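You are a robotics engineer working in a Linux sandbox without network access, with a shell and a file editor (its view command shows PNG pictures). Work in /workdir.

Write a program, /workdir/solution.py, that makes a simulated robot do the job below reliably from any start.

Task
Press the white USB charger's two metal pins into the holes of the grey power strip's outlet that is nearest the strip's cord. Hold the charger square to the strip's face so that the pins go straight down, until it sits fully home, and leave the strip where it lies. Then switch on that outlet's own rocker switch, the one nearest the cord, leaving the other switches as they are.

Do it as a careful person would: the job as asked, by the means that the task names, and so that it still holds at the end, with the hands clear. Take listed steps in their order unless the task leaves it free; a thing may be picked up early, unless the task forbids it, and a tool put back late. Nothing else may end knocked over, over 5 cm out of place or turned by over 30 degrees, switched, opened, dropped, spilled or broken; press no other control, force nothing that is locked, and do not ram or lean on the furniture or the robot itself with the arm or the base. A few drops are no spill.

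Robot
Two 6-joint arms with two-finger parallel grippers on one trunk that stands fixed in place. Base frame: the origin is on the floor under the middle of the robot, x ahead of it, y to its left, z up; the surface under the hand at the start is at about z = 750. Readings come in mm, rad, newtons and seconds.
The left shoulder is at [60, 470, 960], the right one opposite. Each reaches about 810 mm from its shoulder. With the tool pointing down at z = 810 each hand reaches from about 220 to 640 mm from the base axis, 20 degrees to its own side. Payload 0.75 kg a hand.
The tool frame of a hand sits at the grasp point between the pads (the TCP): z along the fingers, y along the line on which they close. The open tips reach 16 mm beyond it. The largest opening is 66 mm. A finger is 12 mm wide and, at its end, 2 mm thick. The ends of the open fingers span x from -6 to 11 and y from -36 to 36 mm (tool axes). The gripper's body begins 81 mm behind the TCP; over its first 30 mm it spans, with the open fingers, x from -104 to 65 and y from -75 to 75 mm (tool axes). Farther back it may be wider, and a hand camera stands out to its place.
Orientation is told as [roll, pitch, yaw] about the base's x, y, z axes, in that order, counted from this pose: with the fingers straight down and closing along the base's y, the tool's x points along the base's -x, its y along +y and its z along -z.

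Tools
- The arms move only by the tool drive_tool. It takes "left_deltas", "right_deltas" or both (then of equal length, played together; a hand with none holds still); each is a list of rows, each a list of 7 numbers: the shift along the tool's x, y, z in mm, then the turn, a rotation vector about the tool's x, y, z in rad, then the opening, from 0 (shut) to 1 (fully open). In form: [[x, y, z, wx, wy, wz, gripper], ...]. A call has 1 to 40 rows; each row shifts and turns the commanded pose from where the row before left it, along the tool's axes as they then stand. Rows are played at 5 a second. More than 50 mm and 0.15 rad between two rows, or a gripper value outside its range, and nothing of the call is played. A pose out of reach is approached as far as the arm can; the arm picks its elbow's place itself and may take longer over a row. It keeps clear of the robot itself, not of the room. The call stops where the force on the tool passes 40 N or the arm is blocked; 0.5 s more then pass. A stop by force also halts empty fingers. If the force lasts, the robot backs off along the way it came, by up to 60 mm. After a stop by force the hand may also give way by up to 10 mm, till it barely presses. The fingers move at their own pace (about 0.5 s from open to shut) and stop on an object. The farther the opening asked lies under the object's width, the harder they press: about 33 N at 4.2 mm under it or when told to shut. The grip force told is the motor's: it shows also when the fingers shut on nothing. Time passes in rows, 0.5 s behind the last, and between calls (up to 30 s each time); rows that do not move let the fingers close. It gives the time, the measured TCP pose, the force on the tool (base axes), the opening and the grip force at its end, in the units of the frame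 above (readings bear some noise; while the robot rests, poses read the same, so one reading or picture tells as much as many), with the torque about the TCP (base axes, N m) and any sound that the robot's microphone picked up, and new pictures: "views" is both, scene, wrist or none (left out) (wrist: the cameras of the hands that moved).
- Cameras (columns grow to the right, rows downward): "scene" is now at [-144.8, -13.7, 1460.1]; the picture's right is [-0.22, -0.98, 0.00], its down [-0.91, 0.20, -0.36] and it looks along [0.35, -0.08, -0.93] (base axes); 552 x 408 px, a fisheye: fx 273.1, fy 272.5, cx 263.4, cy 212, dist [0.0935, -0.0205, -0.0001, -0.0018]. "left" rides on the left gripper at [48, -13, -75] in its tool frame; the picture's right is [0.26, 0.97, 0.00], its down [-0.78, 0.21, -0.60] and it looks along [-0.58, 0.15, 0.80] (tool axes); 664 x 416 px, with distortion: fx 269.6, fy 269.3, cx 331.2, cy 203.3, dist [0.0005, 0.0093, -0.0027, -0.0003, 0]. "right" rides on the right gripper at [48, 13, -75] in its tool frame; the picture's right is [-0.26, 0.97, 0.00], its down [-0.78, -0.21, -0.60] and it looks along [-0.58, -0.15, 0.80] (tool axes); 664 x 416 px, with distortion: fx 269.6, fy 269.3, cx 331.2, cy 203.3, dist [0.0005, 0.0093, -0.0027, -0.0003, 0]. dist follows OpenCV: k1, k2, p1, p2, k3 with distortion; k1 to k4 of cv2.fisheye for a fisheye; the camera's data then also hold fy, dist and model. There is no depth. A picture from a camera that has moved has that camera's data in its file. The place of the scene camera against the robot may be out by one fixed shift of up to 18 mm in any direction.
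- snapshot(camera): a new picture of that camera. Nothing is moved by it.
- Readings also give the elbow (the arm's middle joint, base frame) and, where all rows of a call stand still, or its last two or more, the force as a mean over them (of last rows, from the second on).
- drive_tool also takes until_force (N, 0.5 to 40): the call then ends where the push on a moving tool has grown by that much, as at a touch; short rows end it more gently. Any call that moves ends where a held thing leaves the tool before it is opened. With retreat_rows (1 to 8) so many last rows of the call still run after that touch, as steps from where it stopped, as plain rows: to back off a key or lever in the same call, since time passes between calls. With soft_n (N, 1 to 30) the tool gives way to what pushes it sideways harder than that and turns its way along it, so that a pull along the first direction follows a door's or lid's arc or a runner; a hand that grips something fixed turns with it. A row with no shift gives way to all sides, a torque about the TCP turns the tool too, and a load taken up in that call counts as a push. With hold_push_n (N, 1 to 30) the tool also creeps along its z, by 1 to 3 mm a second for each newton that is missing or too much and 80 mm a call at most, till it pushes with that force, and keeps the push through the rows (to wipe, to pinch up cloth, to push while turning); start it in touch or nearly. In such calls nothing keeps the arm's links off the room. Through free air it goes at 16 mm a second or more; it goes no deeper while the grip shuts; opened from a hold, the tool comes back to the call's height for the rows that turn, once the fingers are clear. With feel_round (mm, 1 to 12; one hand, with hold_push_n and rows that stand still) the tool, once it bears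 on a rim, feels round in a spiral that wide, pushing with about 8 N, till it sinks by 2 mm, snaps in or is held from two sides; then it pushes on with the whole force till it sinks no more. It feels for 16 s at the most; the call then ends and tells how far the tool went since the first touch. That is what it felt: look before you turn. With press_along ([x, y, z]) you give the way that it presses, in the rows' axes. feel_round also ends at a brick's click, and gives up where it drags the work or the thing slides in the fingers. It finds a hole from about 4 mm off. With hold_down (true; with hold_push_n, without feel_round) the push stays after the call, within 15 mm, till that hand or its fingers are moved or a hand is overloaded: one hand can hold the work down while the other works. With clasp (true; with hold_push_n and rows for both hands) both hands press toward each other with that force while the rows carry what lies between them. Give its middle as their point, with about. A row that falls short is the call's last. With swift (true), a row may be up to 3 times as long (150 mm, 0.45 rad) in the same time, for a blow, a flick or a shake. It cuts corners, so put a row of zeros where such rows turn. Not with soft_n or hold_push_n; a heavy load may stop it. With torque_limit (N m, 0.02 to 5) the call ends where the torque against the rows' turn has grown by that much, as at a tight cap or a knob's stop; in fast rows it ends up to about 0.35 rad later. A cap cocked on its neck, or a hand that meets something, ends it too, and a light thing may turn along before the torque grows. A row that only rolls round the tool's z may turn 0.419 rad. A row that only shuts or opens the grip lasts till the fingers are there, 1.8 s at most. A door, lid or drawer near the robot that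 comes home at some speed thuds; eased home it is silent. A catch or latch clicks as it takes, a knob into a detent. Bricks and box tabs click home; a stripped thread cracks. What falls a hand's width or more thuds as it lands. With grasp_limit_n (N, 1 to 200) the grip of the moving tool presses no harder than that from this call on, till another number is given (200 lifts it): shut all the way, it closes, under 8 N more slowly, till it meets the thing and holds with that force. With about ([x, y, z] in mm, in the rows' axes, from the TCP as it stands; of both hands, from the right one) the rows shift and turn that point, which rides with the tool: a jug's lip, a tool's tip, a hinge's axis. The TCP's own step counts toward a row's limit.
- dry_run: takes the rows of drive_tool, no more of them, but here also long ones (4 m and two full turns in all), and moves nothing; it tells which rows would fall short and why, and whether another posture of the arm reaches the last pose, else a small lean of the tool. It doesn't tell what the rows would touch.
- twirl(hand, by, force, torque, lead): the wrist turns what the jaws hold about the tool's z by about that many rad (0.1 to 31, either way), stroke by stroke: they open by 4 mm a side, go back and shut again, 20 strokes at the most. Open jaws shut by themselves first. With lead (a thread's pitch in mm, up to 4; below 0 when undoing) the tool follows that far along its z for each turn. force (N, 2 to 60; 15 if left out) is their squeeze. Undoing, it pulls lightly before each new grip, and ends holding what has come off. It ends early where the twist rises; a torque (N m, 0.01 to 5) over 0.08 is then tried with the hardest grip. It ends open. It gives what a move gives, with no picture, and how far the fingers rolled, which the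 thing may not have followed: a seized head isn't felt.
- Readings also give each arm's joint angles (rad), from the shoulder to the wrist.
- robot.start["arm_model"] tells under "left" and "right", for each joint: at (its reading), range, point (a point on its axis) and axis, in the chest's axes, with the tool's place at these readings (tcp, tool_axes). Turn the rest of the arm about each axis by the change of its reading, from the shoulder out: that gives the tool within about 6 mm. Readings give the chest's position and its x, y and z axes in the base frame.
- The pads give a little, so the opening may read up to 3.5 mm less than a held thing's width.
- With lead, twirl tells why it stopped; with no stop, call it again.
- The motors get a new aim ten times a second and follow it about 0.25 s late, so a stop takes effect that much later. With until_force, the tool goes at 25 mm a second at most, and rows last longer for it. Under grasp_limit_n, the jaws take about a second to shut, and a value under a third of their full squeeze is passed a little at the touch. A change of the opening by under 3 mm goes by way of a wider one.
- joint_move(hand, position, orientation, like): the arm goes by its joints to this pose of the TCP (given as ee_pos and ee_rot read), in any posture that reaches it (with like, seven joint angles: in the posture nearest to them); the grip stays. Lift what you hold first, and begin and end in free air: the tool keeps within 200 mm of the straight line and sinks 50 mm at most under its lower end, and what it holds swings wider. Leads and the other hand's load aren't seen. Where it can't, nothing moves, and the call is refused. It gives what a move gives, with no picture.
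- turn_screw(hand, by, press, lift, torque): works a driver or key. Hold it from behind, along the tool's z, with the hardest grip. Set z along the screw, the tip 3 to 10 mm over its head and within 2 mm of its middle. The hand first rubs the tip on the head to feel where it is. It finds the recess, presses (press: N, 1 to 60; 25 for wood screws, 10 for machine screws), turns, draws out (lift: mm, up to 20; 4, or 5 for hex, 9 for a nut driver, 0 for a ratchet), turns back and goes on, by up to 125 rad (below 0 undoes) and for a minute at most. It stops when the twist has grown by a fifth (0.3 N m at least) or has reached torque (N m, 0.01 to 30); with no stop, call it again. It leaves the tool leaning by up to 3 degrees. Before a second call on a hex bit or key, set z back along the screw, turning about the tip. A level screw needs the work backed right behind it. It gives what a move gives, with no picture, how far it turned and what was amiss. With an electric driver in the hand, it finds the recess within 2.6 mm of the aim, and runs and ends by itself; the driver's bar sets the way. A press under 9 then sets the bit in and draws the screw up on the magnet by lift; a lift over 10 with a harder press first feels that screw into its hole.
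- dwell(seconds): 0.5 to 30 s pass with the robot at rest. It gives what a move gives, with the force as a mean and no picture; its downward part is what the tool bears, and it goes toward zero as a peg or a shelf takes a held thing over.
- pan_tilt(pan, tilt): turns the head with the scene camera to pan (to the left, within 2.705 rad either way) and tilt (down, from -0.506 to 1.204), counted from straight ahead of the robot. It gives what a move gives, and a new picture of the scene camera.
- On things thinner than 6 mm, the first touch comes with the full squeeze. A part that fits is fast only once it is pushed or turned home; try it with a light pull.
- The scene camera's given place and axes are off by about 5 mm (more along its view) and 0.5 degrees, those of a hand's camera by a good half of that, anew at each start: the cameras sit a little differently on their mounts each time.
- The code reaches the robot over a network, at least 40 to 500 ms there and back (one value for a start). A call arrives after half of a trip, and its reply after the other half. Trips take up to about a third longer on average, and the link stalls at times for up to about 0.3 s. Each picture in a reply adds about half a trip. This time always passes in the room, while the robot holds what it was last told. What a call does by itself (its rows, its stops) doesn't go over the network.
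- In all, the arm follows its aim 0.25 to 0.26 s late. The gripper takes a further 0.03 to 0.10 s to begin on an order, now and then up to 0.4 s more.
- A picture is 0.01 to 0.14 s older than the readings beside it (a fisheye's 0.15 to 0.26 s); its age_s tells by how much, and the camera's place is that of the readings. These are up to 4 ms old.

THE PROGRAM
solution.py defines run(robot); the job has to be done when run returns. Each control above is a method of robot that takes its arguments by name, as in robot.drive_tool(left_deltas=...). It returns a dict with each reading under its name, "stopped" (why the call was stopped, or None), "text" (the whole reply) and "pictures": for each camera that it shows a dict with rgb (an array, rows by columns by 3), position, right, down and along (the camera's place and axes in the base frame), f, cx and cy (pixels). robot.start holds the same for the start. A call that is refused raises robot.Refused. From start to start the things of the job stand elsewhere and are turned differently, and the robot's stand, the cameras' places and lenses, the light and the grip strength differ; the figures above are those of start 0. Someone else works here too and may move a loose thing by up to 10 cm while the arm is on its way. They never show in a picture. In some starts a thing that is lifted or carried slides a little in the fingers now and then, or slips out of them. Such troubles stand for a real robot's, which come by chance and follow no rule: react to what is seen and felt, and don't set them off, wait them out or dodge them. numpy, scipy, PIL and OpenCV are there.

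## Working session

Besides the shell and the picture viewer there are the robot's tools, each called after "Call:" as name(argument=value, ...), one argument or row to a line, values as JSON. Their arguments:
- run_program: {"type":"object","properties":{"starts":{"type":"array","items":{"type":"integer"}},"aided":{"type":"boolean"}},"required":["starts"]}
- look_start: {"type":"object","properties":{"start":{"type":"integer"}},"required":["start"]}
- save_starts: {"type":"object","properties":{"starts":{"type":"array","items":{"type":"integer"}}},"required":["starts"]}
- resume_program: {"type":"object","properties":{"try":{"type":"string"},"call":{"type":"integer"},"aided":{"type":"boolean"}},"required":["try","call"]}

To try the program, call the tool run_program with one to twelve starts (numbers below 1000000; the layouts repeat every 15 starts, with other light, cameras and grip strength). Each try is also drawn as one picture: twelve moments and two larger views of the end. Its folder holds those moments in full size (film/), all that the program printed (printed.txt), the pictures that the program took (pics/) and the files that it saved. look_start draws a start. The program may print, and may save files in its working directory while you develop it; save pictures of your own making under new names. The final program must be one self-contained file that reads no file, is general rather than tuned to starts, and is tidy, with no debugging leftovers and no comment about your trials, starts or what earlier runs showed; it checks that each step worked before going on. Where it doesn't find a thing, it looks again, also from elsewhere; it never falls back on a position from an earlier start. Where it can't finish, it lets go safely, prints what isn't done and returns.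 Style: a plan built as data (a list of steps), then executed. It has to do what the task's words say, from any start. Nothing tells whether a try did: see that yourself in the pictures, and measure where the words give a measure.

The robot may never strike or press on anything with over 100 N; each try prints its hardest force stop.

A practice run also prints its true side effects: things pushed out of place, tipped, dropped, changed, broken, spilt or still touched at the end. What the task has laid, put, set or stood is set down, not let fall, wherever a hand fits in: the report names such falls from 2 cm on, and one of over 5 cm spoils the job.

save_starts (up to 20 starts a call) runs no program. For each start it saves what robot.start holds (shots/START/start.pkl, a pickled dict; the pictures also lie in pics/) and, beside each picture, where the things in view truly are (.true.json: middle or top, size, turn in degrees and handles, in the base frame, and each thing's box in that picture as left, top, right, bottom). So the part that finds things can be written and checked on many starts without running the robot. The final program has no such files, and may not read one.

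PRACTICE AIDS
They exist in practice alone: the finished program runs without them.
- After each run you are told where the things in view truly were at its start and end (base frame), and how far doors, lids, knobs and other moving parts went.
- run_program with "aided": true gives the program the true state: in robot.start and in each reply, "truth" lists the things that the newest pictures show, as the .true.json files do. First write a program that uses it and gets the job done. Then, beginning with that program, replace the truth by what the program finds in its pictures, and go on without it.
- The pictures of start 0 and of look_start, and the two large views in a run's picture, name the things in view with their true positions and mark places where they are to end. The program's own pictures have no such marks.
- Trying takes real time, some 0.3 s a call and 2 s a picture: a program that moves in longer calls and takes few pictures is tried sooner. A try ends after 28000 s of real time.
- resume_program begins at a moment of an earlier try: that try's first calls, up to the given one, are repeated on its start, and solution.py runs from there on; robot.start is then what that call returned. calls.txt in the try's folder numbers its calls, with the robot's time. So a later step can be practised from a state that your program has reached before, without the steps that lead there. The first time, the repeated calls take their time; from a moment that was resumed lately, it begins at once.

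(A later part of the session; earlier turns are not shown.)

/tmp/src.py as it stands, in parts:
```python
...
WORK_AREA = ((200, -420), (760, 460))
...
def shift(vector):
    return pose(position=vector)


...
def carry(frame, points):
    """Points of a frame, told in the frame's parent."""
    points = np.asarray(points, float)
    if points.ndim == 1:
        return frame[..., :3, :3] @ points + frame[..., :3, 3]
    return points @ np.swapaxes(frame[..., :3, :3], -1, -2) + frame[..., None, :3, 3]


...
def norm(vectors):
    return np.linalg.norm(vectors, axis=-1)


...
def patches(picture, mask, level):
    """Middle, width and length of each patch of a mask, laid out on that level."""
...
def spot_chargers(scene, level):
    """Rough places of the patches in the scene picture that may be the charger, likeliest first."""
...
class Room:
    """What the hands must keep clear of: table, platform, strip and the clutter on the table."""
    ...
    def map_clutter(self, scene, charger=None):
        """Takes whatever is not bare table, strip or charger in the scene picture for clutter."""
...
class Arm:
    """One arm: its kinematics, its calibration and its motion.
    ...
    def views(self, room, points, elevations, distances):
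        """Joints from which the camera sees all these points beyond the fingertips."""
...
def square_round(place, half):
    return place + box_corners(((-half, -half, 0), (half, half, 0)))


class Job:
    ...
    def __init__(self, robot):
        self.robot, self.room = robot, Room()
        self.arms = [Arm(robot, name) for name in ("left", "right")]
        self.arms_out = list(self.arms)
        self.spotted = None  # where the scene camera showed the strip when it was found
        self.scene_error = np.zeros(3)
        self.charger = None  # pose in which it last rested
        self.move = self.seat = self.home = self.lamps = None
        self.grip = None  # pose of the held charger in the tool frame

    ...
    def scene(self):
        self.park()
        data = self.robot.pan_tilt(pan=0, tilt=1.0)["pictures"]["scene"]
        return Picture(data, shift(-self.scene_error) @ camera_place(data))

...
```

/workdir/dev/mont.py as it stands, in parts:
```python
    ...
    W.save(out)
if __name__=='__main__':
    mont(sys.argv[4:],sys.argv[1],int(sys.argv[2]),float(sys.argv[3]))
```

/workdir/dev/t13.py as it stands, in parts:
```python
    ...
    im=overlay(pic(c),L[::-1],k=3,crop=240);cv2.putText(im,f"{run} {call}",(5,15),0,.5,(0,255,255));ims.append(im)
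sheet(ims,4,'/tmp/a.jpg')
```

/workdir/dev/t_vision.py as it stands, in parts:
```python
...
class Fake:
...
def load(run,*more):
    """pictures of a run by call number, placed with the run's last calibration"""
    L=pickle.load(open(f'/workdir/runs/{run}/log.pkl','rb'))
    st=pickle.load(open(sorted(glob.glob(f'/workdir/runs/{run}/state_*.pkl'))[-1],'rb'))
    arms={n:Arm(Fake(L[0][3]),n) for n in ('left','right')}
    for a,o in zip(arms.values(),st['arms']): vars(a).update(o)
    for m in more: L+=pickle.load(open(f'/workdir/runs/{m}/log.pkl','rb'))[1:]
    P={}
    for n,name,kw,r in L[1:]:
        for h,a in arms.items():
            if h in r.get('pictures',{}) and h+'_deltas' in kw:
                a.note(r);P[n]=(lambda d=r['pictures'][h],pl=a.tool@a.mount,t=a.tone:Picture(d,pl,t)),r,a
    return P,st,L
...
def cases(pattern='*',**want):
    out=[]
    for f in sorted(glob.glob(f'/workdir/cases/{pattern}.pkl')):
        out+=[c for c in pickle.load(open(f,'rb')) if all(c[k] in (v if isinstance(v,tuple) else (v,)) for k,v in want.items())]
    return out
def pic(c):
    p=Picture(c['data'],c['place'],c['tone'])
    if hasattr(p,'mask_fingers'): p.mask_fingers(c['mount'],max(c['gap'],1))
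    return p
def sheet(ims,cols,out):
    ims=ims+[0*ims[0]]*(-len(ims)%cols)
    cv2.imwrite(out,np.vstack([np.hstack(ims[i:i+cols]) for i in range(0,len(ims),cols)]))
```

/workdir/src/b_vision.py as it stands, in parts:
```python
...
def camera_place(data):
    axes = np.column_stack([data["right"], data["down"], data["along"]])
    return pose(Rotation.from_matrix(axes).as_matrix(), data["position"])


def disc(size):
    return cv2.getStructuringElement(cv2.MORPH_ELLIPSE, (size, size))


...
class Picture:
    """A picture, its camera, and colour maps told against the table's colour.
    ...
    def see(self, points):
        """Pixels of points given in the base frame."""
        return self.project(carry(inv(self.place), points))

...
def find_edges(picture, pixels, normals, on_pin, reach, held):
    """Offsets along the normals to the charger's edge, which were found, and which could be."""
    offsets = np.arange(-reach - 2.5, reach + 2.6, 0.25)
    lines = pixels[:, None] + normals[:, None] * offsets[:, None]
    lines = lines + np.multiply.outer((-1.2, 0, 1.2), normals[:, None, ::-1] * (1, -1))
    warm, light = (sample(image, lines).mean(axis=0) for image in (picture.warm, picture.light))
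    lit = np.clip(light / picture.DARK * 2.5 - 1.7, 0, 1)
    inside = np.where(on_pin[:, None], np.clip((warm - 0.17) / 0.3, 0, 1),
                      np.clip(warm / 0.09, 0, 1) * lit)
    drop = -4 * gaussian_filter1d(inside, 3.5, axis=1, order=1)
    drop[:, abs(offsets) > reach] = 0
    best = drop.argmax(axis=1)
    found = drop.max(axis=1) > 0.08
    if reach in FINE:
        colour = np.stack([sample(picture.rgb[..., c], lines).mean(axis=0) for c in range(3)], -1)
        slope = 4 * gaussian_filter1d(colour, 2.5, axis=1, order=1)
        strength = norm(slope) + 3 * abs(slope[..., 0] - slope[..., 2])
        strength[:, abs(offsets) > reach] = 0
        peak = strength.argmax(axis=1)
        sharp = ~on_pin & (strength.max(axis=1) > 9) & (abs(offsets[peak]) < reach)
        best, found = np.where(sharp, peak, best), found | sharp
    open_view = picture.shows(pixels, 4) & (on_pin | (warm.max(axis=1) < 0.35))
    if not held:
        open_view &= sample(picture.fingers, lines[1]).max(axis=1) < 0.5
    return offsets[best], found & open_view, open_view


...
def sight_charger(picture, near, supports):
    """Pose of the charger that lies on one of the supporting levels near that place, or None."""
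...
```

```bash
cd /workdir; sed -i 's/strength.max(axis=1) > 9)/strength.max(axis=1) > 7)/; /self.grain = /d' src/b_vision.py; cat /tmp/r1.txt; cat > dev/t16.py <<'E'
exec(open('/workdir/dev/t_vision.py').read())
last=[]
def dbg(*a,**k): last[:]=a
for c in cases(sys.argv[1] if len(sys.argv)>1 else '*',fn='sight_charger'):
    t=time.time();last[:]=[];T=sight_charger(pic(c),*c['args']);t=time.time()-t
    tr=[x for x in c['truth'] if x['name']=='USB charger']
    o=c['result']
    s=np.reshape(last[1],(-1,2)) if last else np.zeros((1,2));b=s[(s@(1,.5)).argmax()]
    print(c['run'][4:],c['call'],f'{t:.1f}s',b,'old',None if o is None else o[2,:3].round(1),'new',None if T is None else (T[2,:3].round(1)),None if T is None or not tr else (carry(T,(0,-6.6,13.5))-tr[0]['centre']).round(1))
E
OMP_NUM_THREADS=1 python3 dev/t16.py
```

```text
012_start16 41
012_start17 exc Trouble('the left arm fell short: stopped in row 6 (left hand): the force on the
012_start17 45
012_start19 83
012_start20 50
012_start21 40
012_start23 44
start0 49 6.2s [0.98 1.  ] old [-0.  1.  0.] new [-0.  1.  0.] [ 1.4  3.6 -2.4]
start3 47 8.0s [0.95 1.  ] old [-0.  1.  0.] new [-0.  1.  0.] [-0.7 -0.2 -1.1]
start3 74 7.9s [1. 1.] old [-0.  1.  0.] new [-0.  1.  0.] [-1.3 -0.4 -1.1]
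start7 82 9.2s [0.86 0.95] old [ 0.  1. -0.] new [ 0.  1. -0.] [ 3.   0.9 -0.7]
start16 49 9.0s [0.8 0.7] old None new [ 0. -1. -0.] [5.  3.5 0.5]
start16 51 9.7s [0.98 0.84] old [-0.  1. -0.] new [-0.  1. -0.] [ 4.1  4.2 -0.8]
start16 63 12.3s [1. 1.] old [0. 1. 0.] new [0. 1. 0.] [ 4.7  4.2 -1.3]
start16 75 9.9s [0.83 0.77] old None new [ 0. -1. -0.] [5.  3.6 0.9]
start16 77 10.2s [0.97 0.89] old [-0.  1. -0.] new [-0.  1. -0.] [ 4.6  4.2 -0.9]
start16 89 9.2s [1. 1.] old [0. 1. 0.] new [0. 1. 0.] [ 4.6  4.2 -1. ]
start16 101 6.6s [1. 1.] old [0. 1. 0.] new [0. 1. 0.] [ 4.7  4.  -1.4]
start16 113 8.3s [1. 1.] old [0. 1. 0.] new [0. 1. 0.] [ 4.7  4.1 -1.2]
start16 125 6.3s [0.81 0.73] old [ 0. -1. -0.] new [ 0. -1. -0.] [5.  3.5 0.6]
start16 137 4.8s [0.82 0.77] old [ 0. -1. -0.] new [ 0. -1. -0.] [5.2 3.4 0.5]
start16 149 4.9s [0.98 0.9 ] old [-0.  1. -0.] new [-0.  1. -0.] [ 4.3  4.5 -0.9]
start16 161 8.2s [0.8  0.77] old None new [ 0. -1. -0.] [5.1 3.2 0.7]
start16 163 6.1s [0.96 0.88] old [ 0.  1. -0.] new [-0.  1. -0.] [ 4.3  4.5 -0.7]
start16 174 5.6s [0.78 0.68] old [-0. -1. -0.] new [ 0. -1. -0.] [4.8 3.5 0.5]
start16 186 4.3s [0.79 0.7 ] old [-0. -1. -0.] new [ 0. -1. -0.] [4.9 3.6 0.5]
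start17 47 14.9s [0.22 0.5 ] old None new None None
start17 49 0.1s [0. 0.] old None new None None
start17 52 6.8s [0.95 0.  ] old None new None None
start17 55 3.3s [0.95 1.  ] old [-0.  1.  0.] new [-0.  1.  0.] [ 4.9  6.9 -1.1]
start17 86 4.6s [0.91 0.86] old [-0.  1.  0.] new [-0.  1. -0.] [ 5.1  5.2 -1.4]
start17 127 6.6s [0.95 0.69] old [-0.  1.  0.] new [-0.  1. -0.] [ 5.8  5.  -1.5]
start19 46 30.8s [0.19 0.67] old None new None None
start19 48 4.3s [0.43 0.  ] old None new None None
start19 54 4.1s [0.25 0.28] old None new None None
start19 56 4.5s [0.43 0.  ] old None new None None
start19 62 6.8s [0.46 0.  ] old None new None None
start19 65 5.3s [0.4  0.19] old None new None None
start19 68 2.8s [0.95 1.  ] old [ 0.  1. -0.] new [ 0.  1. -0.] [-6.1 -1.2 -0.1]
start19 103 4.2s [0.9  0.62] old [-0.  1. -0.] new [-0.  1. -0.] [-7.1 -0.  -1. ]
start19 142 3.8s [0.87 0.94] old [-0.  1.  0.] new [-0.  1. -0.] [-7.1  0.7 -0.8]
start19 258 3.5s [0.99 0.7 ] old [-0.  1. -0.] new [-0.  1. -0.] [-7.2 -0.6  1. ]
start20 48 4.0s [0.92 1.  ] old [0. 1. 0.] new [0. 1. 0.] [ 5.2  2.9 -0.6]
start20 75 0.0s [0. 0.] old None new None None
start20 77 0.0s [0. 0.] old None new None None
start20 83 0.0s [0. 0.] old None new None None
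start20 85 0.0s [0. 0.] old None new None None
start20 91 0.0s [0. 0.] old None new None None
start20 93 0.0s [0. 0.] old None new None None
start20 99 5.4s [0.47 0.  ] old None new None None
start20 101 0.0s [0. 0.] old None new None None
start20 107 6.0s [0.77 1.  ] old [ 0.  1. -0.] new [ 0.  1. -0.] [ 4.8  2.4 -0.2]
start21 46 3.4s [0.95 0.96] old [-0.  1. -0.] new [-0.  1. -0.] [-2.4 -2.2 -0.1]
start21 73 4.5s [0.96 1.  ] old [-0.  1.  0.] new [ 0.  1. -0.] [-2.9 -4.3 -1.3]
start23 49 5.4s [0.84 0.95] old [0. 1. 0.] new [ 0.  1. -0.] [10.7  6.3  1.1]
start23 77 4.3s [0.95 0.88] old [-0.  1. -0.] new [-0.  1. -0.] [9.6 5.6 0.6]
start24 48 5.9s [0.99 1.  ] old [ 0.  1. -0.] new [ 0.  1. -0.] [8.2 1.4 0.1]
start24 71 4.6s [0.95 0.85] old [0. 1. 0.] new [-0.  1.  0.] [7.6 0.9 0.2]
start25 48 4.7s [0.88 0.96] old [-0.  1.  0.] new [0. 1. 0.] [ 7.6 -3.8 -2. ]
start25 76 4.6s [0.99 0.73] old [-0.  1. -0.] new [-0.  1. -0.] [ 7.5 -1.7 -1.3]
start25 410 8.0s [0.55 0.  ] old None new None None
start25 412 5.4s [0.99 0.  ] old None new None None
start26 59 4.6s [0.94 1.  ] old [ 0.  1. -0.] new [ 0.  1. -0.] [ 1.3 -0.4 -0.9]
start26 83 3.7s [0.89 0.85] old [-0.  1. -0.] new [-0.  1. -0.] [ 1.  -0.6 -0.7]
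start27 47 10.0s [0.36 0.  ] old None new None None
start27 49 0.1s [0. 0.] old None new None None
start27 55 0.1s [0. 0.] old None new None None
start27 57 6.2s [0.38 0.  ] old None new None None
start27 63 4.3s [0.99 1.  ] old [ 0.  1. -0.] new [ 0.  1. -0.] [ 5.5  2.1 -0.4]
start27 92 3.7s [0.94 0.86] old [-0.  1.  0.] new [-0.  1. -0.] [ 4.2  1.6 -0.4]
start27 144 5.3s [0.99 0.  ] old None new None None
start28 46 4.9s [0.98 0.72] old [0. 1. 0.] new [-0.  1.  0.] [-1.6  2.7 -1.1]
start29 48 7.3s [0.98 1.  ] old [-0.  1. -0.] new [-0.  1. -0.] [-0.3 -4.6  0.4]
start29 81 6.4s [0.92 1.  ] old [ 0.  1. -0.] new [ 0.  1. -0.] [ 0.3 -3.6 -1.3]
start29 209 6.3s [0.96 0.  ] old None new None None
```

```bash
cd /workdir; cat > dev/t17.py <<'E'
exec(open('/workdir/dev/t_vision.py').read())
import os
def scenes(pat):
    for d in sorted(glob.glob(f'/workdir/runs/{pat}*')):
        L=pickle.load(open(d+'/log.pkl','rb'));S=sorted(glob.glob(d+'/state_*.pkl'))
        if len(S)<3: continue
        st=pickle.load(open(S[2],'rb'))
        for n,name,kw,r in L:
            if name=='pan_tilt' and n>st['call']:
                tr=[x for x in r.get('truth',[]) if x['name']=='USB charger']
                data=r['pictures']['scene']
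                yield d.split('/')[-1],n,Picture(data,shift(-st['job']['scene_error'])@camera_place(data)),st,(np.array(tr[0]['centre'],float) if tr else None)
if __name__=='__main__':
    ims=[]
    for pat in sys.argv[1:]:
      for run,n,p,st,c in scenes(pat):
        if c is None: print(run,n,'no truth');continue
        if 'start16' in run and n>60: continue
        F=spot_chargers(p,st['room']['table']+19)
        k=[i for i,f in enumerate(F) if norm((f-c)[:2])<30]
        print(run,n,c,'rank',k,'of',len(F))
        if k!=[0] and len(ims)<6:
            im=cv2.resize(np.clip(p.rgb*1.2,0,255).astype(np.uint8)[...,::-1],None,fx=2,fy=2,interpolation=cv2.INTER_CUBIC)
            for i,f in enumerate(F):
                q=(p.see(f)*2).astype(int);cv2.circle(im,tuple(q),20,(0,0,255),1);cv2.putText(im,str(i),tuple(q+20),0,.6,(0,0,255),2)
            cv2.circle(im,tuple((p.see(c)*2).astype(int)),24,(0,255,0),1)
            im=im[150:650,200:850].copy();cv2.putText(im,f"{run} {n}",(5,15),0,.5,(0,255,255));ims.append(im)
    if ims: sheet(ims,3,'/tmp/a.jpg')
E
python3 dev/t17.py 011 012
```

```text
011_start0 45 [539. -43. 769.] rank [1] of 7
011_start3 43 [510. -94. 769.] rank [1] of 7
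011_start3 70 [426. -62. 769.] rank [1] of 7
011_start7 40 [368. -25. 769.] rank [0] of 5
011_start7 78 [368. -25. 769.] rank [0] of 5
012_start16 45 [ 362. -120.  769.] rank [0] of 8
012_start16 59 [ 362. -120.  769.] rank [0] of 8
012_start17 43 [377. -33. 769.] rank [0] of 6
012_start17 81 [ 325. -102.  769.] rank [0] of 6
012_start17 122 [ 325. -102.  769.] rank [0] of 6
012_start19 42 [500. -36. 769.] rank [0] of 3
012_start19 98 [309. -96. 769.] rank [0] of 4
012_start19 138 [310. -96. 769.] rank [0] of 4
012_start19 216 [314. -96. 769.] rank [0] of 3
012_start19 254 [314. -96. 769.] rank [0] of 3
012_start20 43 [ 404. -115.  769.] rank [1] of 7
012_start20 71 [ 327. -158.  769.] rank [1] of 7
012_start21 42 [328. -20. 769.] rank [0] of 3
012_start21 69 [399. -27. 769.] rank [0] of 4
012_start23 44 [ 346. -149.  769.] rank [0] of 6
012_start23 72 [ 354. -129.  769.] rank [0] of 7
012_start24 44 [606. -91. 769.] rank [1] of 6
012_start24 67 [290. 114. 769.] rank [0] of 8
012_start25 44 [ 478. -128.  769.] rank [] of 6
012_start25 72 [416. -66. 769.] rank [0] of 6
012_start25 134 [290.  31. 797.] rank [] of 6
012_start25 135 [290.  31. 797.] rank [] of 6
012_start25 174 [290.  31. 797.] rank [] of 7
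012_start25 175 [290.  31. 797.] rank [] of 5
012_start25 214 [290.  31. 797.] rank [] of 5
012_start25 215 [290.  31. 797.] rank [] of 6
012_start25 262 [290.  31. 797.] rank [] of 6
012_start25 263 [290.  31. 797.] rank [] of 5
012_start25 326 [290.  31. 797.] rank [] of 6
012_start25 327 [290.  31. 797.] rank [] of 9
012_start25 366 [290.  31. 797.] rank [] of 4
012_start25 367 [290.  31. 797.] rank [] of 5
012_start25 406 [290.  31. 797.] rank [] of 6
012_start26 55 [ 359. -135.  769.] rank [1] of 7
012_start26 79 [ 300. -156.  769.] rank [0] of 5
012_start27 43 [498. -59. 769.] rank [0] of 4
012_start27 88 [ 358. -128.  769.] rank [0] of 4
012_start27 140 [339. 113. 796.] rank [0] of 5
012_start28 42 [345.   8. 769.] rank [0] of 5
012_start29 44 [536. -41. 769.] rank [0] of 6
012_start29 77 [452.  39. 769.] rank [0] of 6
012_start29 164 [246.  49. 796.] rank [0] of 7
012_start29 165 [246.  49. 796.] rank [0] of 6
012_start29 205 [246.  49. 796.] rank [0] of 6
```

View /tmp/a.jpg

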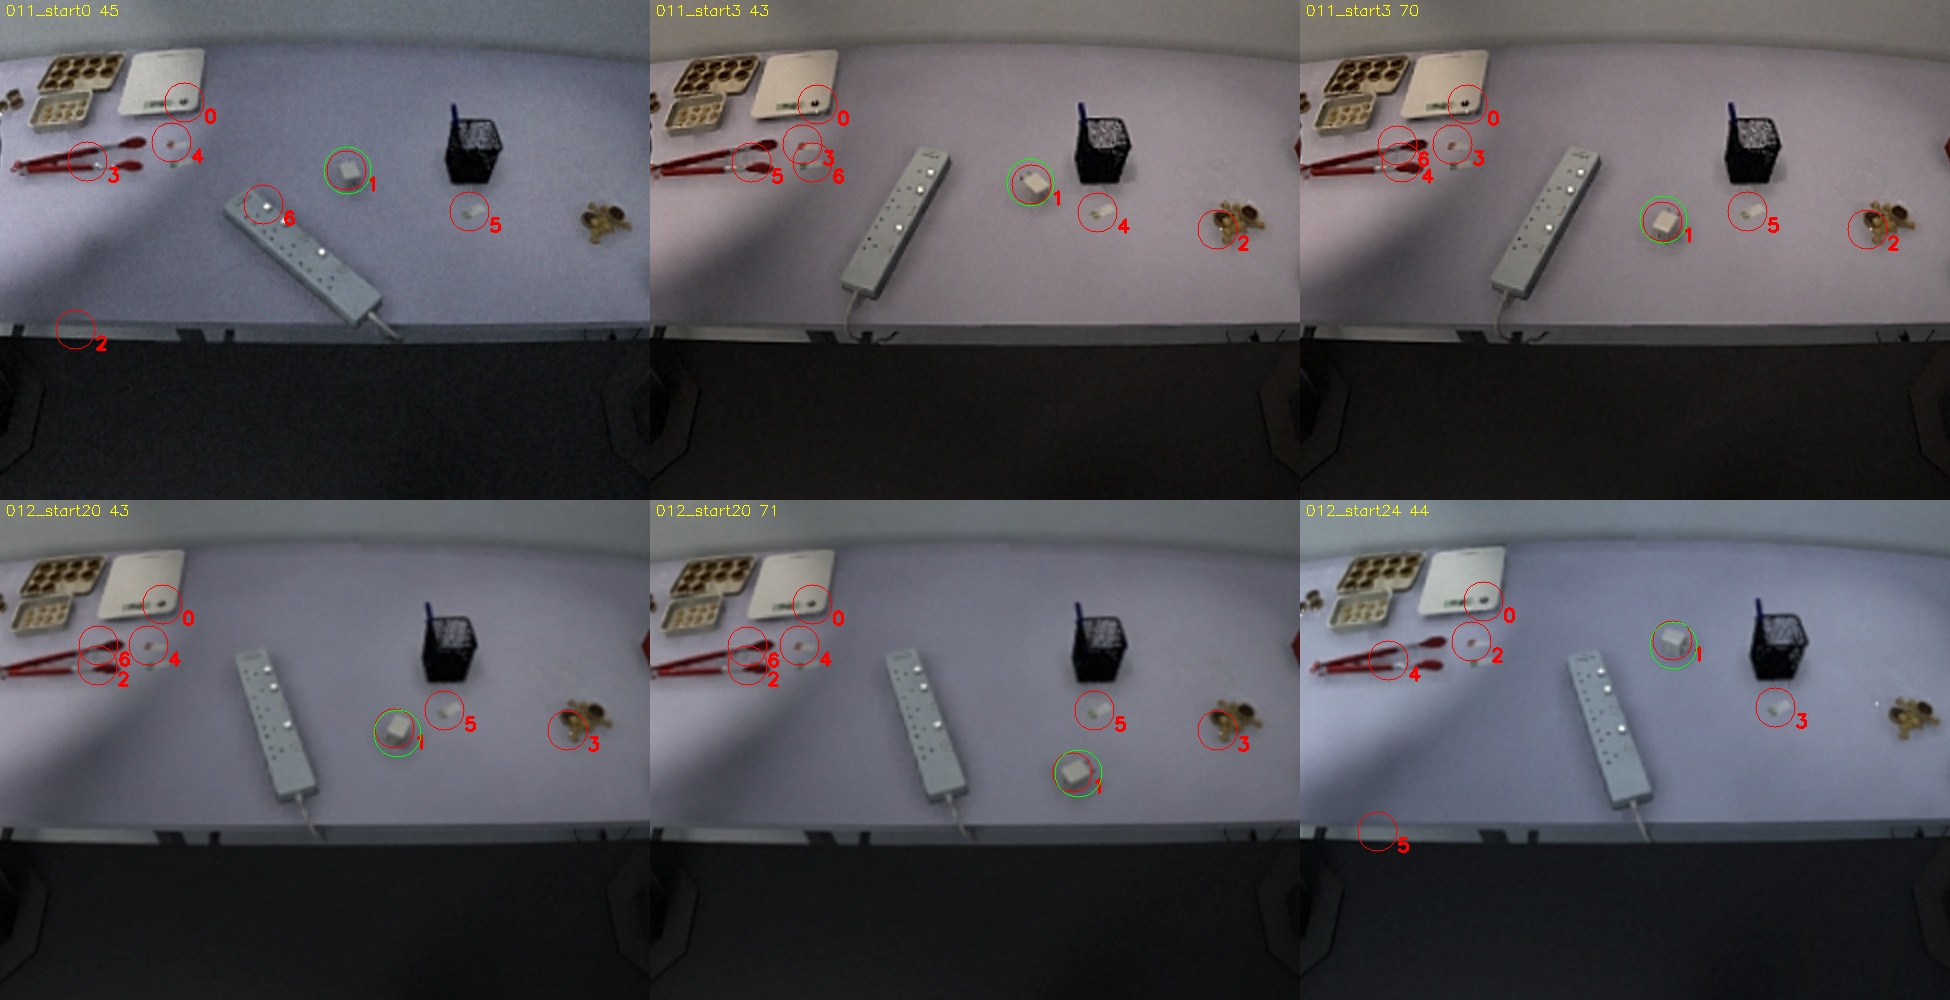

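```bash
cd /workdir; cat > dev/t18.py <<'E'
exec(open('/workdir/dev/t_vision.py').read())
ims=[]
for run,call in (('012_start17',47),('012_start17',49),('012_start17',52),('012_start19',46),('012_start19',48),('012_start20',75),('012_start20',77),('012_start27',47),('012_start27',49)):
    c=cases(run,call=call,fn='sight_charger')[0];p=pic(c)
    im=np.clip(p.rgb*1.3,0,255).astype(np.uint8)[...,::-1].copy()
    mask=cv2.morphologyEx(((p.warm>0.06)&(p.light>p.DARK)).astype(np.uint8),cv2.MORPH_OPEN,disc(9))
    cs,_=cv2.findContours(mask,0,1);cv2.drawContours(im,cs,-1,(0,255,0),1)
    cv2.circle(im,tuple(p.see(c['args'][0]).astype(int)),5,(0,0,255),2)
    cv2.putText(im,f"{run} {call} {c['args'][0]} {np.round(c['tone'],2)}",(5,15),0,.5,(0,255,255));ims.append(im)
sheet(ims,3,'/tmp/a.jpg')
E
python3 dev/t18.py
```

```text
(no output)
```

View /tmp/a.jpg

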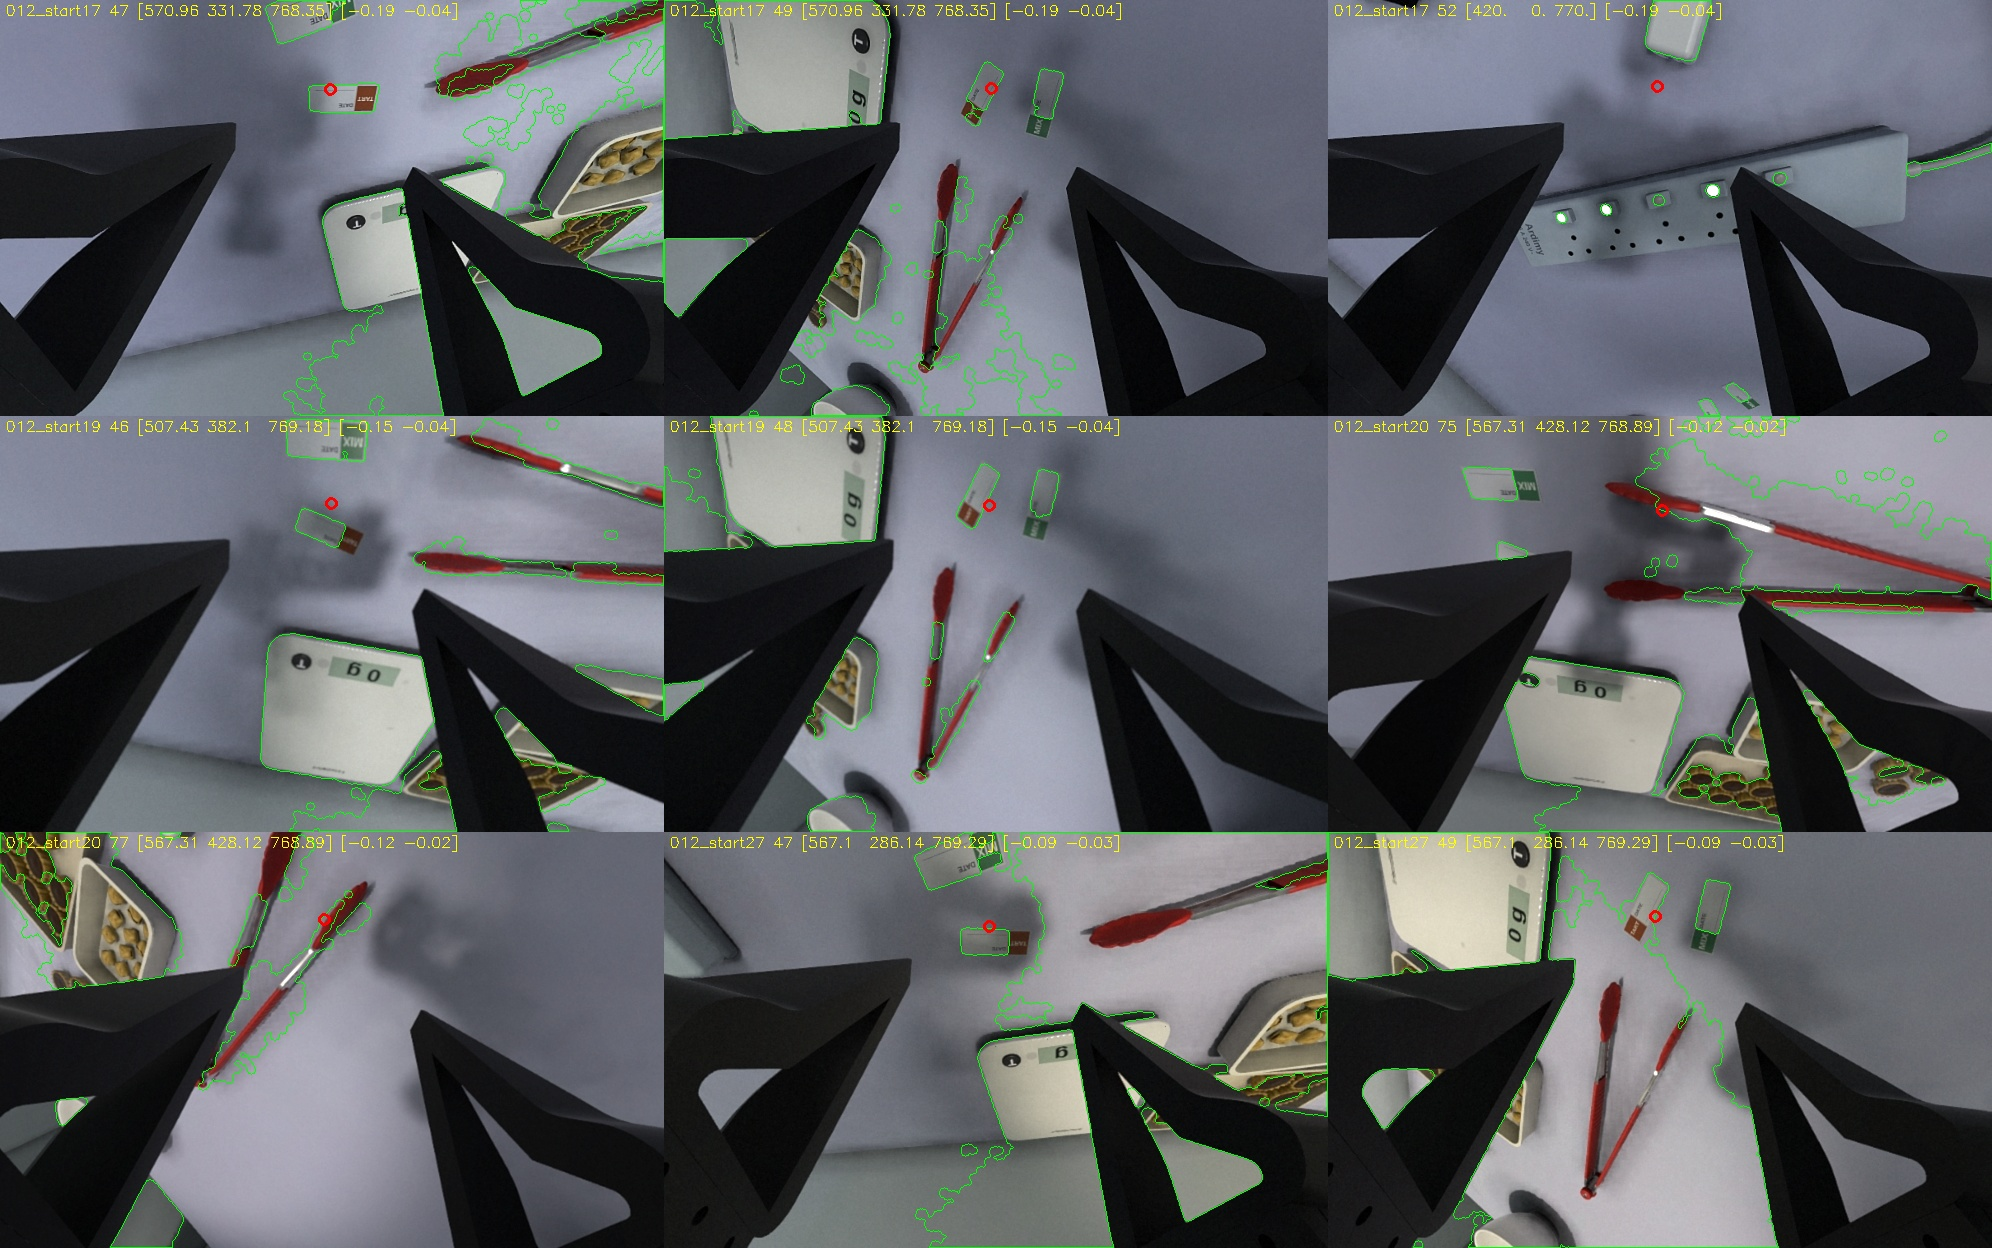

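```bash
cd /workdir; cat > dev/t19.py <<'E'
exec(open('/workdir/dev/t17.py').read().split("if __name__")[0])
ims=[]
for pat in ('012_start17','012_start19','012_start20','012_start27','011_start7'):
    L=pickle.load(open(f'/workdir/runs/{pat}/log.pkl','rb'))
    for run,n,p,st,c in list(scenes(pat))[:2]:
        room=Room();vars(room).update(st['room']);room.map_clutter(p)
        arms=[Arm(Fake(L[0][3]),h) for h in ('left','right')]
        for a,o in zip(arms,st['arms']): vars(a).update(o)
        F=spot_chargers(p,room.table+19);f=min(F,key=lambda f:norm(f-c))
        print(run,n,f,[len(a.views(room,square_round(f,22),(65,78),(170,210))) for a in arms],[(top,round(float(b[tuple(np.round((f[:2]-WORK_AREA[0])/4).astype(int))]))) for top,b in room.clutter])
        im=np.zeros(room.clutter[0][1].shape+(3,),np.uint8)
        for (top,b) in room.clutter: im[b==0]={4:(90,90,90),40:(0,200,0),145:(0,0,255)}[top]
        ims.append(cv2.resize(im[::-1,::-1],None,fx=2,fy=2,interpolation=0))
sheet(ims,4,'/tmp/a.png')
E
python3 dev/t19.py
```

```text
012_start17 43 [391.74 -24.71 768.35] [0, 0] [(4, 0), (40, 0), (145, 8)]
012_start17 81 [339.04 -90.8  768.35] [2, 2] [(4, 0), (40, 0), (145, 12)]
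012_start19 42 [499.73 -33.68 769.18] [0, 0] [(4, 0), (40, 0), (145, 13)]
012_start19 98 [303.88 -91.04 769.18] [3, 3] [(4, 0), (40, 0), (145, 8)]
012_start20 43 [ 414.2  -110.72  768.89] [1, 1] [(4, 0), (40, 0), (145, 9)]
012_start20 71 [ 328.8  -148.58  768.89] [0, 0] [(4, 0), (40, 0), (145, 4)]
012_start27 43 [508.86 -57.82 769.29] [0, 0] [(4, 4), (40, 4), (145, 9)]
012_start27 88 [ 362.71 -123.62  769.29] [0, 7] [(4, 0), (40, 0), (145, 12)]
011_start7 40 [371.61 -17.5  769.  ] [15, 17] [(4, 0), (40, 0), (145, 13)]
011_start7 78 [371.76 -17.51 769.  ] [15, 17] [(4, 0), (40, 0), (145, 13)]
```

View /tmp/a.png

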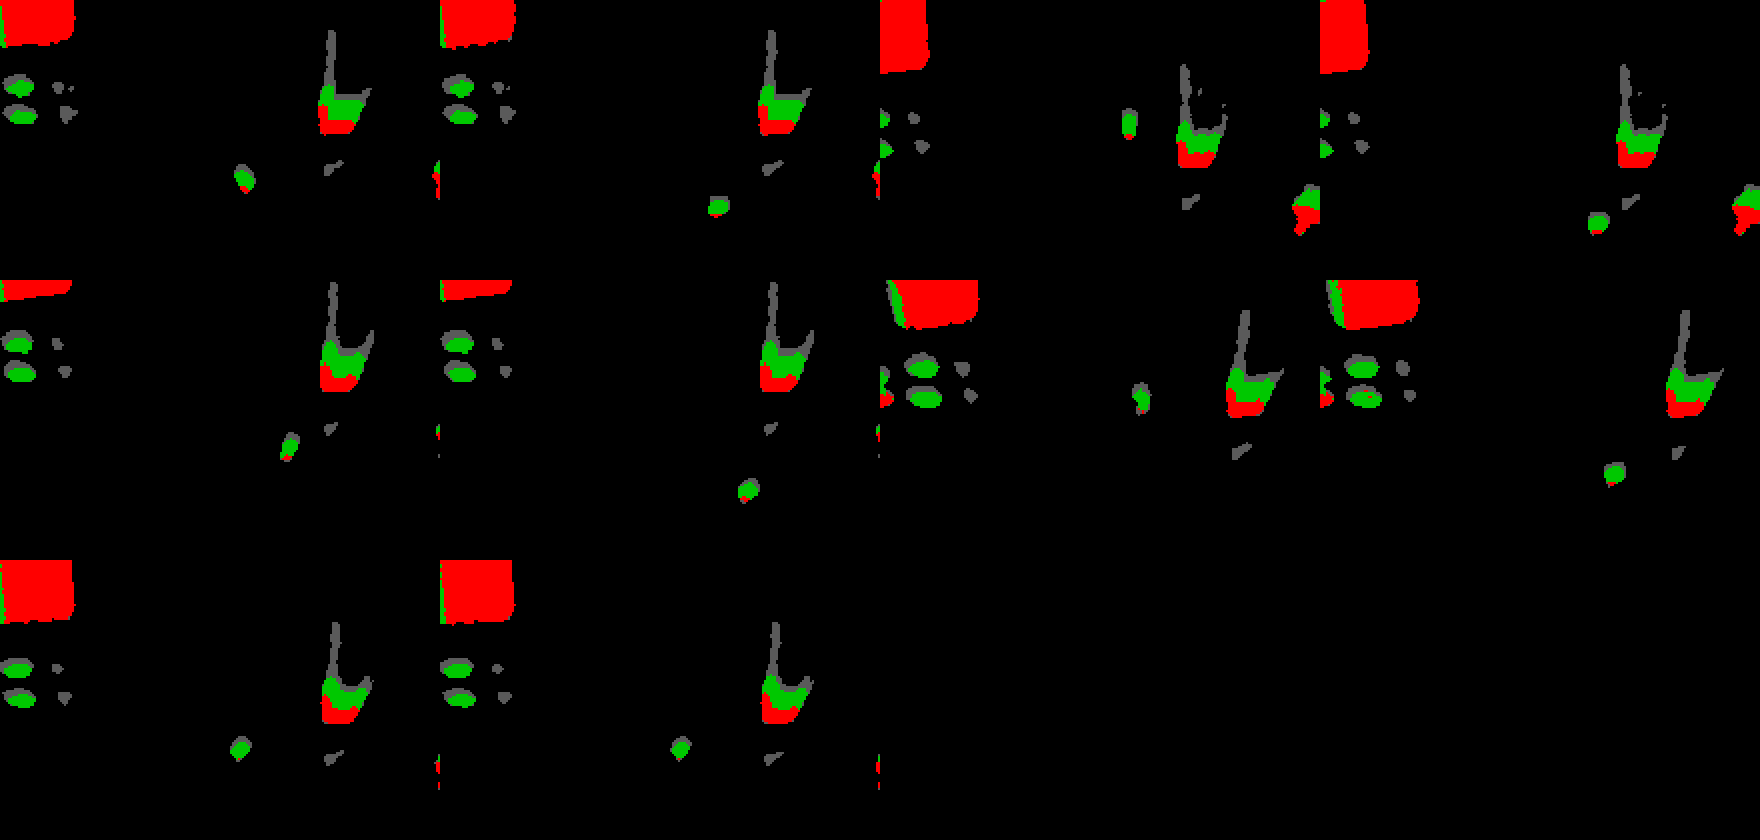

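```bash
cd /workdir; cat > dev/t20.py <<'E'
exec(open('/workdir/dev/t17.py').read().split("if __name__")[0])
ims=[]
for pat,k in (('012_start25',0),('012_start25',2),('012_start24',0),('012_start16',0)):
    run,n,p,st,c=list(scenes(pat))[k]
    warm = p.warm - cv2.medianBlur(np.clip(p.warm * 500 + 128, 0, 255).astype(np.uint8), 41) / 500 + 128 / 500
    a=np.clip(p.rgb*1.3,0,255).astype(np.uint8)[...,::-1]
    b=cv2.applyColorMap(np.clip(warm*800+128,0,255).astype(np.uint8),cv2.COLORMAP_JET)
    d=cv2.applyColorMap(np.clip(np.log(p.light/cv2.medianBlur(p.light.astype(np.uint8),41))*300+128,0,255).astype(np.uint8),cv2.COLORMAP_JET)
    ims+=[cv2.resize(x[85:255,110:420],None,fx=2,fy=2,interpolation=0) for x in (a,b,d)]
    print(run,n,[(m.round(),round(w),round(l)) for m,w,l in patches(p,(warm > 0.055) & (p.light > p.DARK),768) if norm(m-c)<50])
sheet(ims,3,'/tmp/a.jpg')
E
python3 dev/t20.py
```

```text
012_start25 44 [(array([ 510., -137.,  768.]), 40, 59)]
012_start25 134 []
012_start24 44 [(array([621., -89., 768.]), 51, 64)]
012_start16 45 [(array([ 369., -111.,  768.]), 47, 50)]
```

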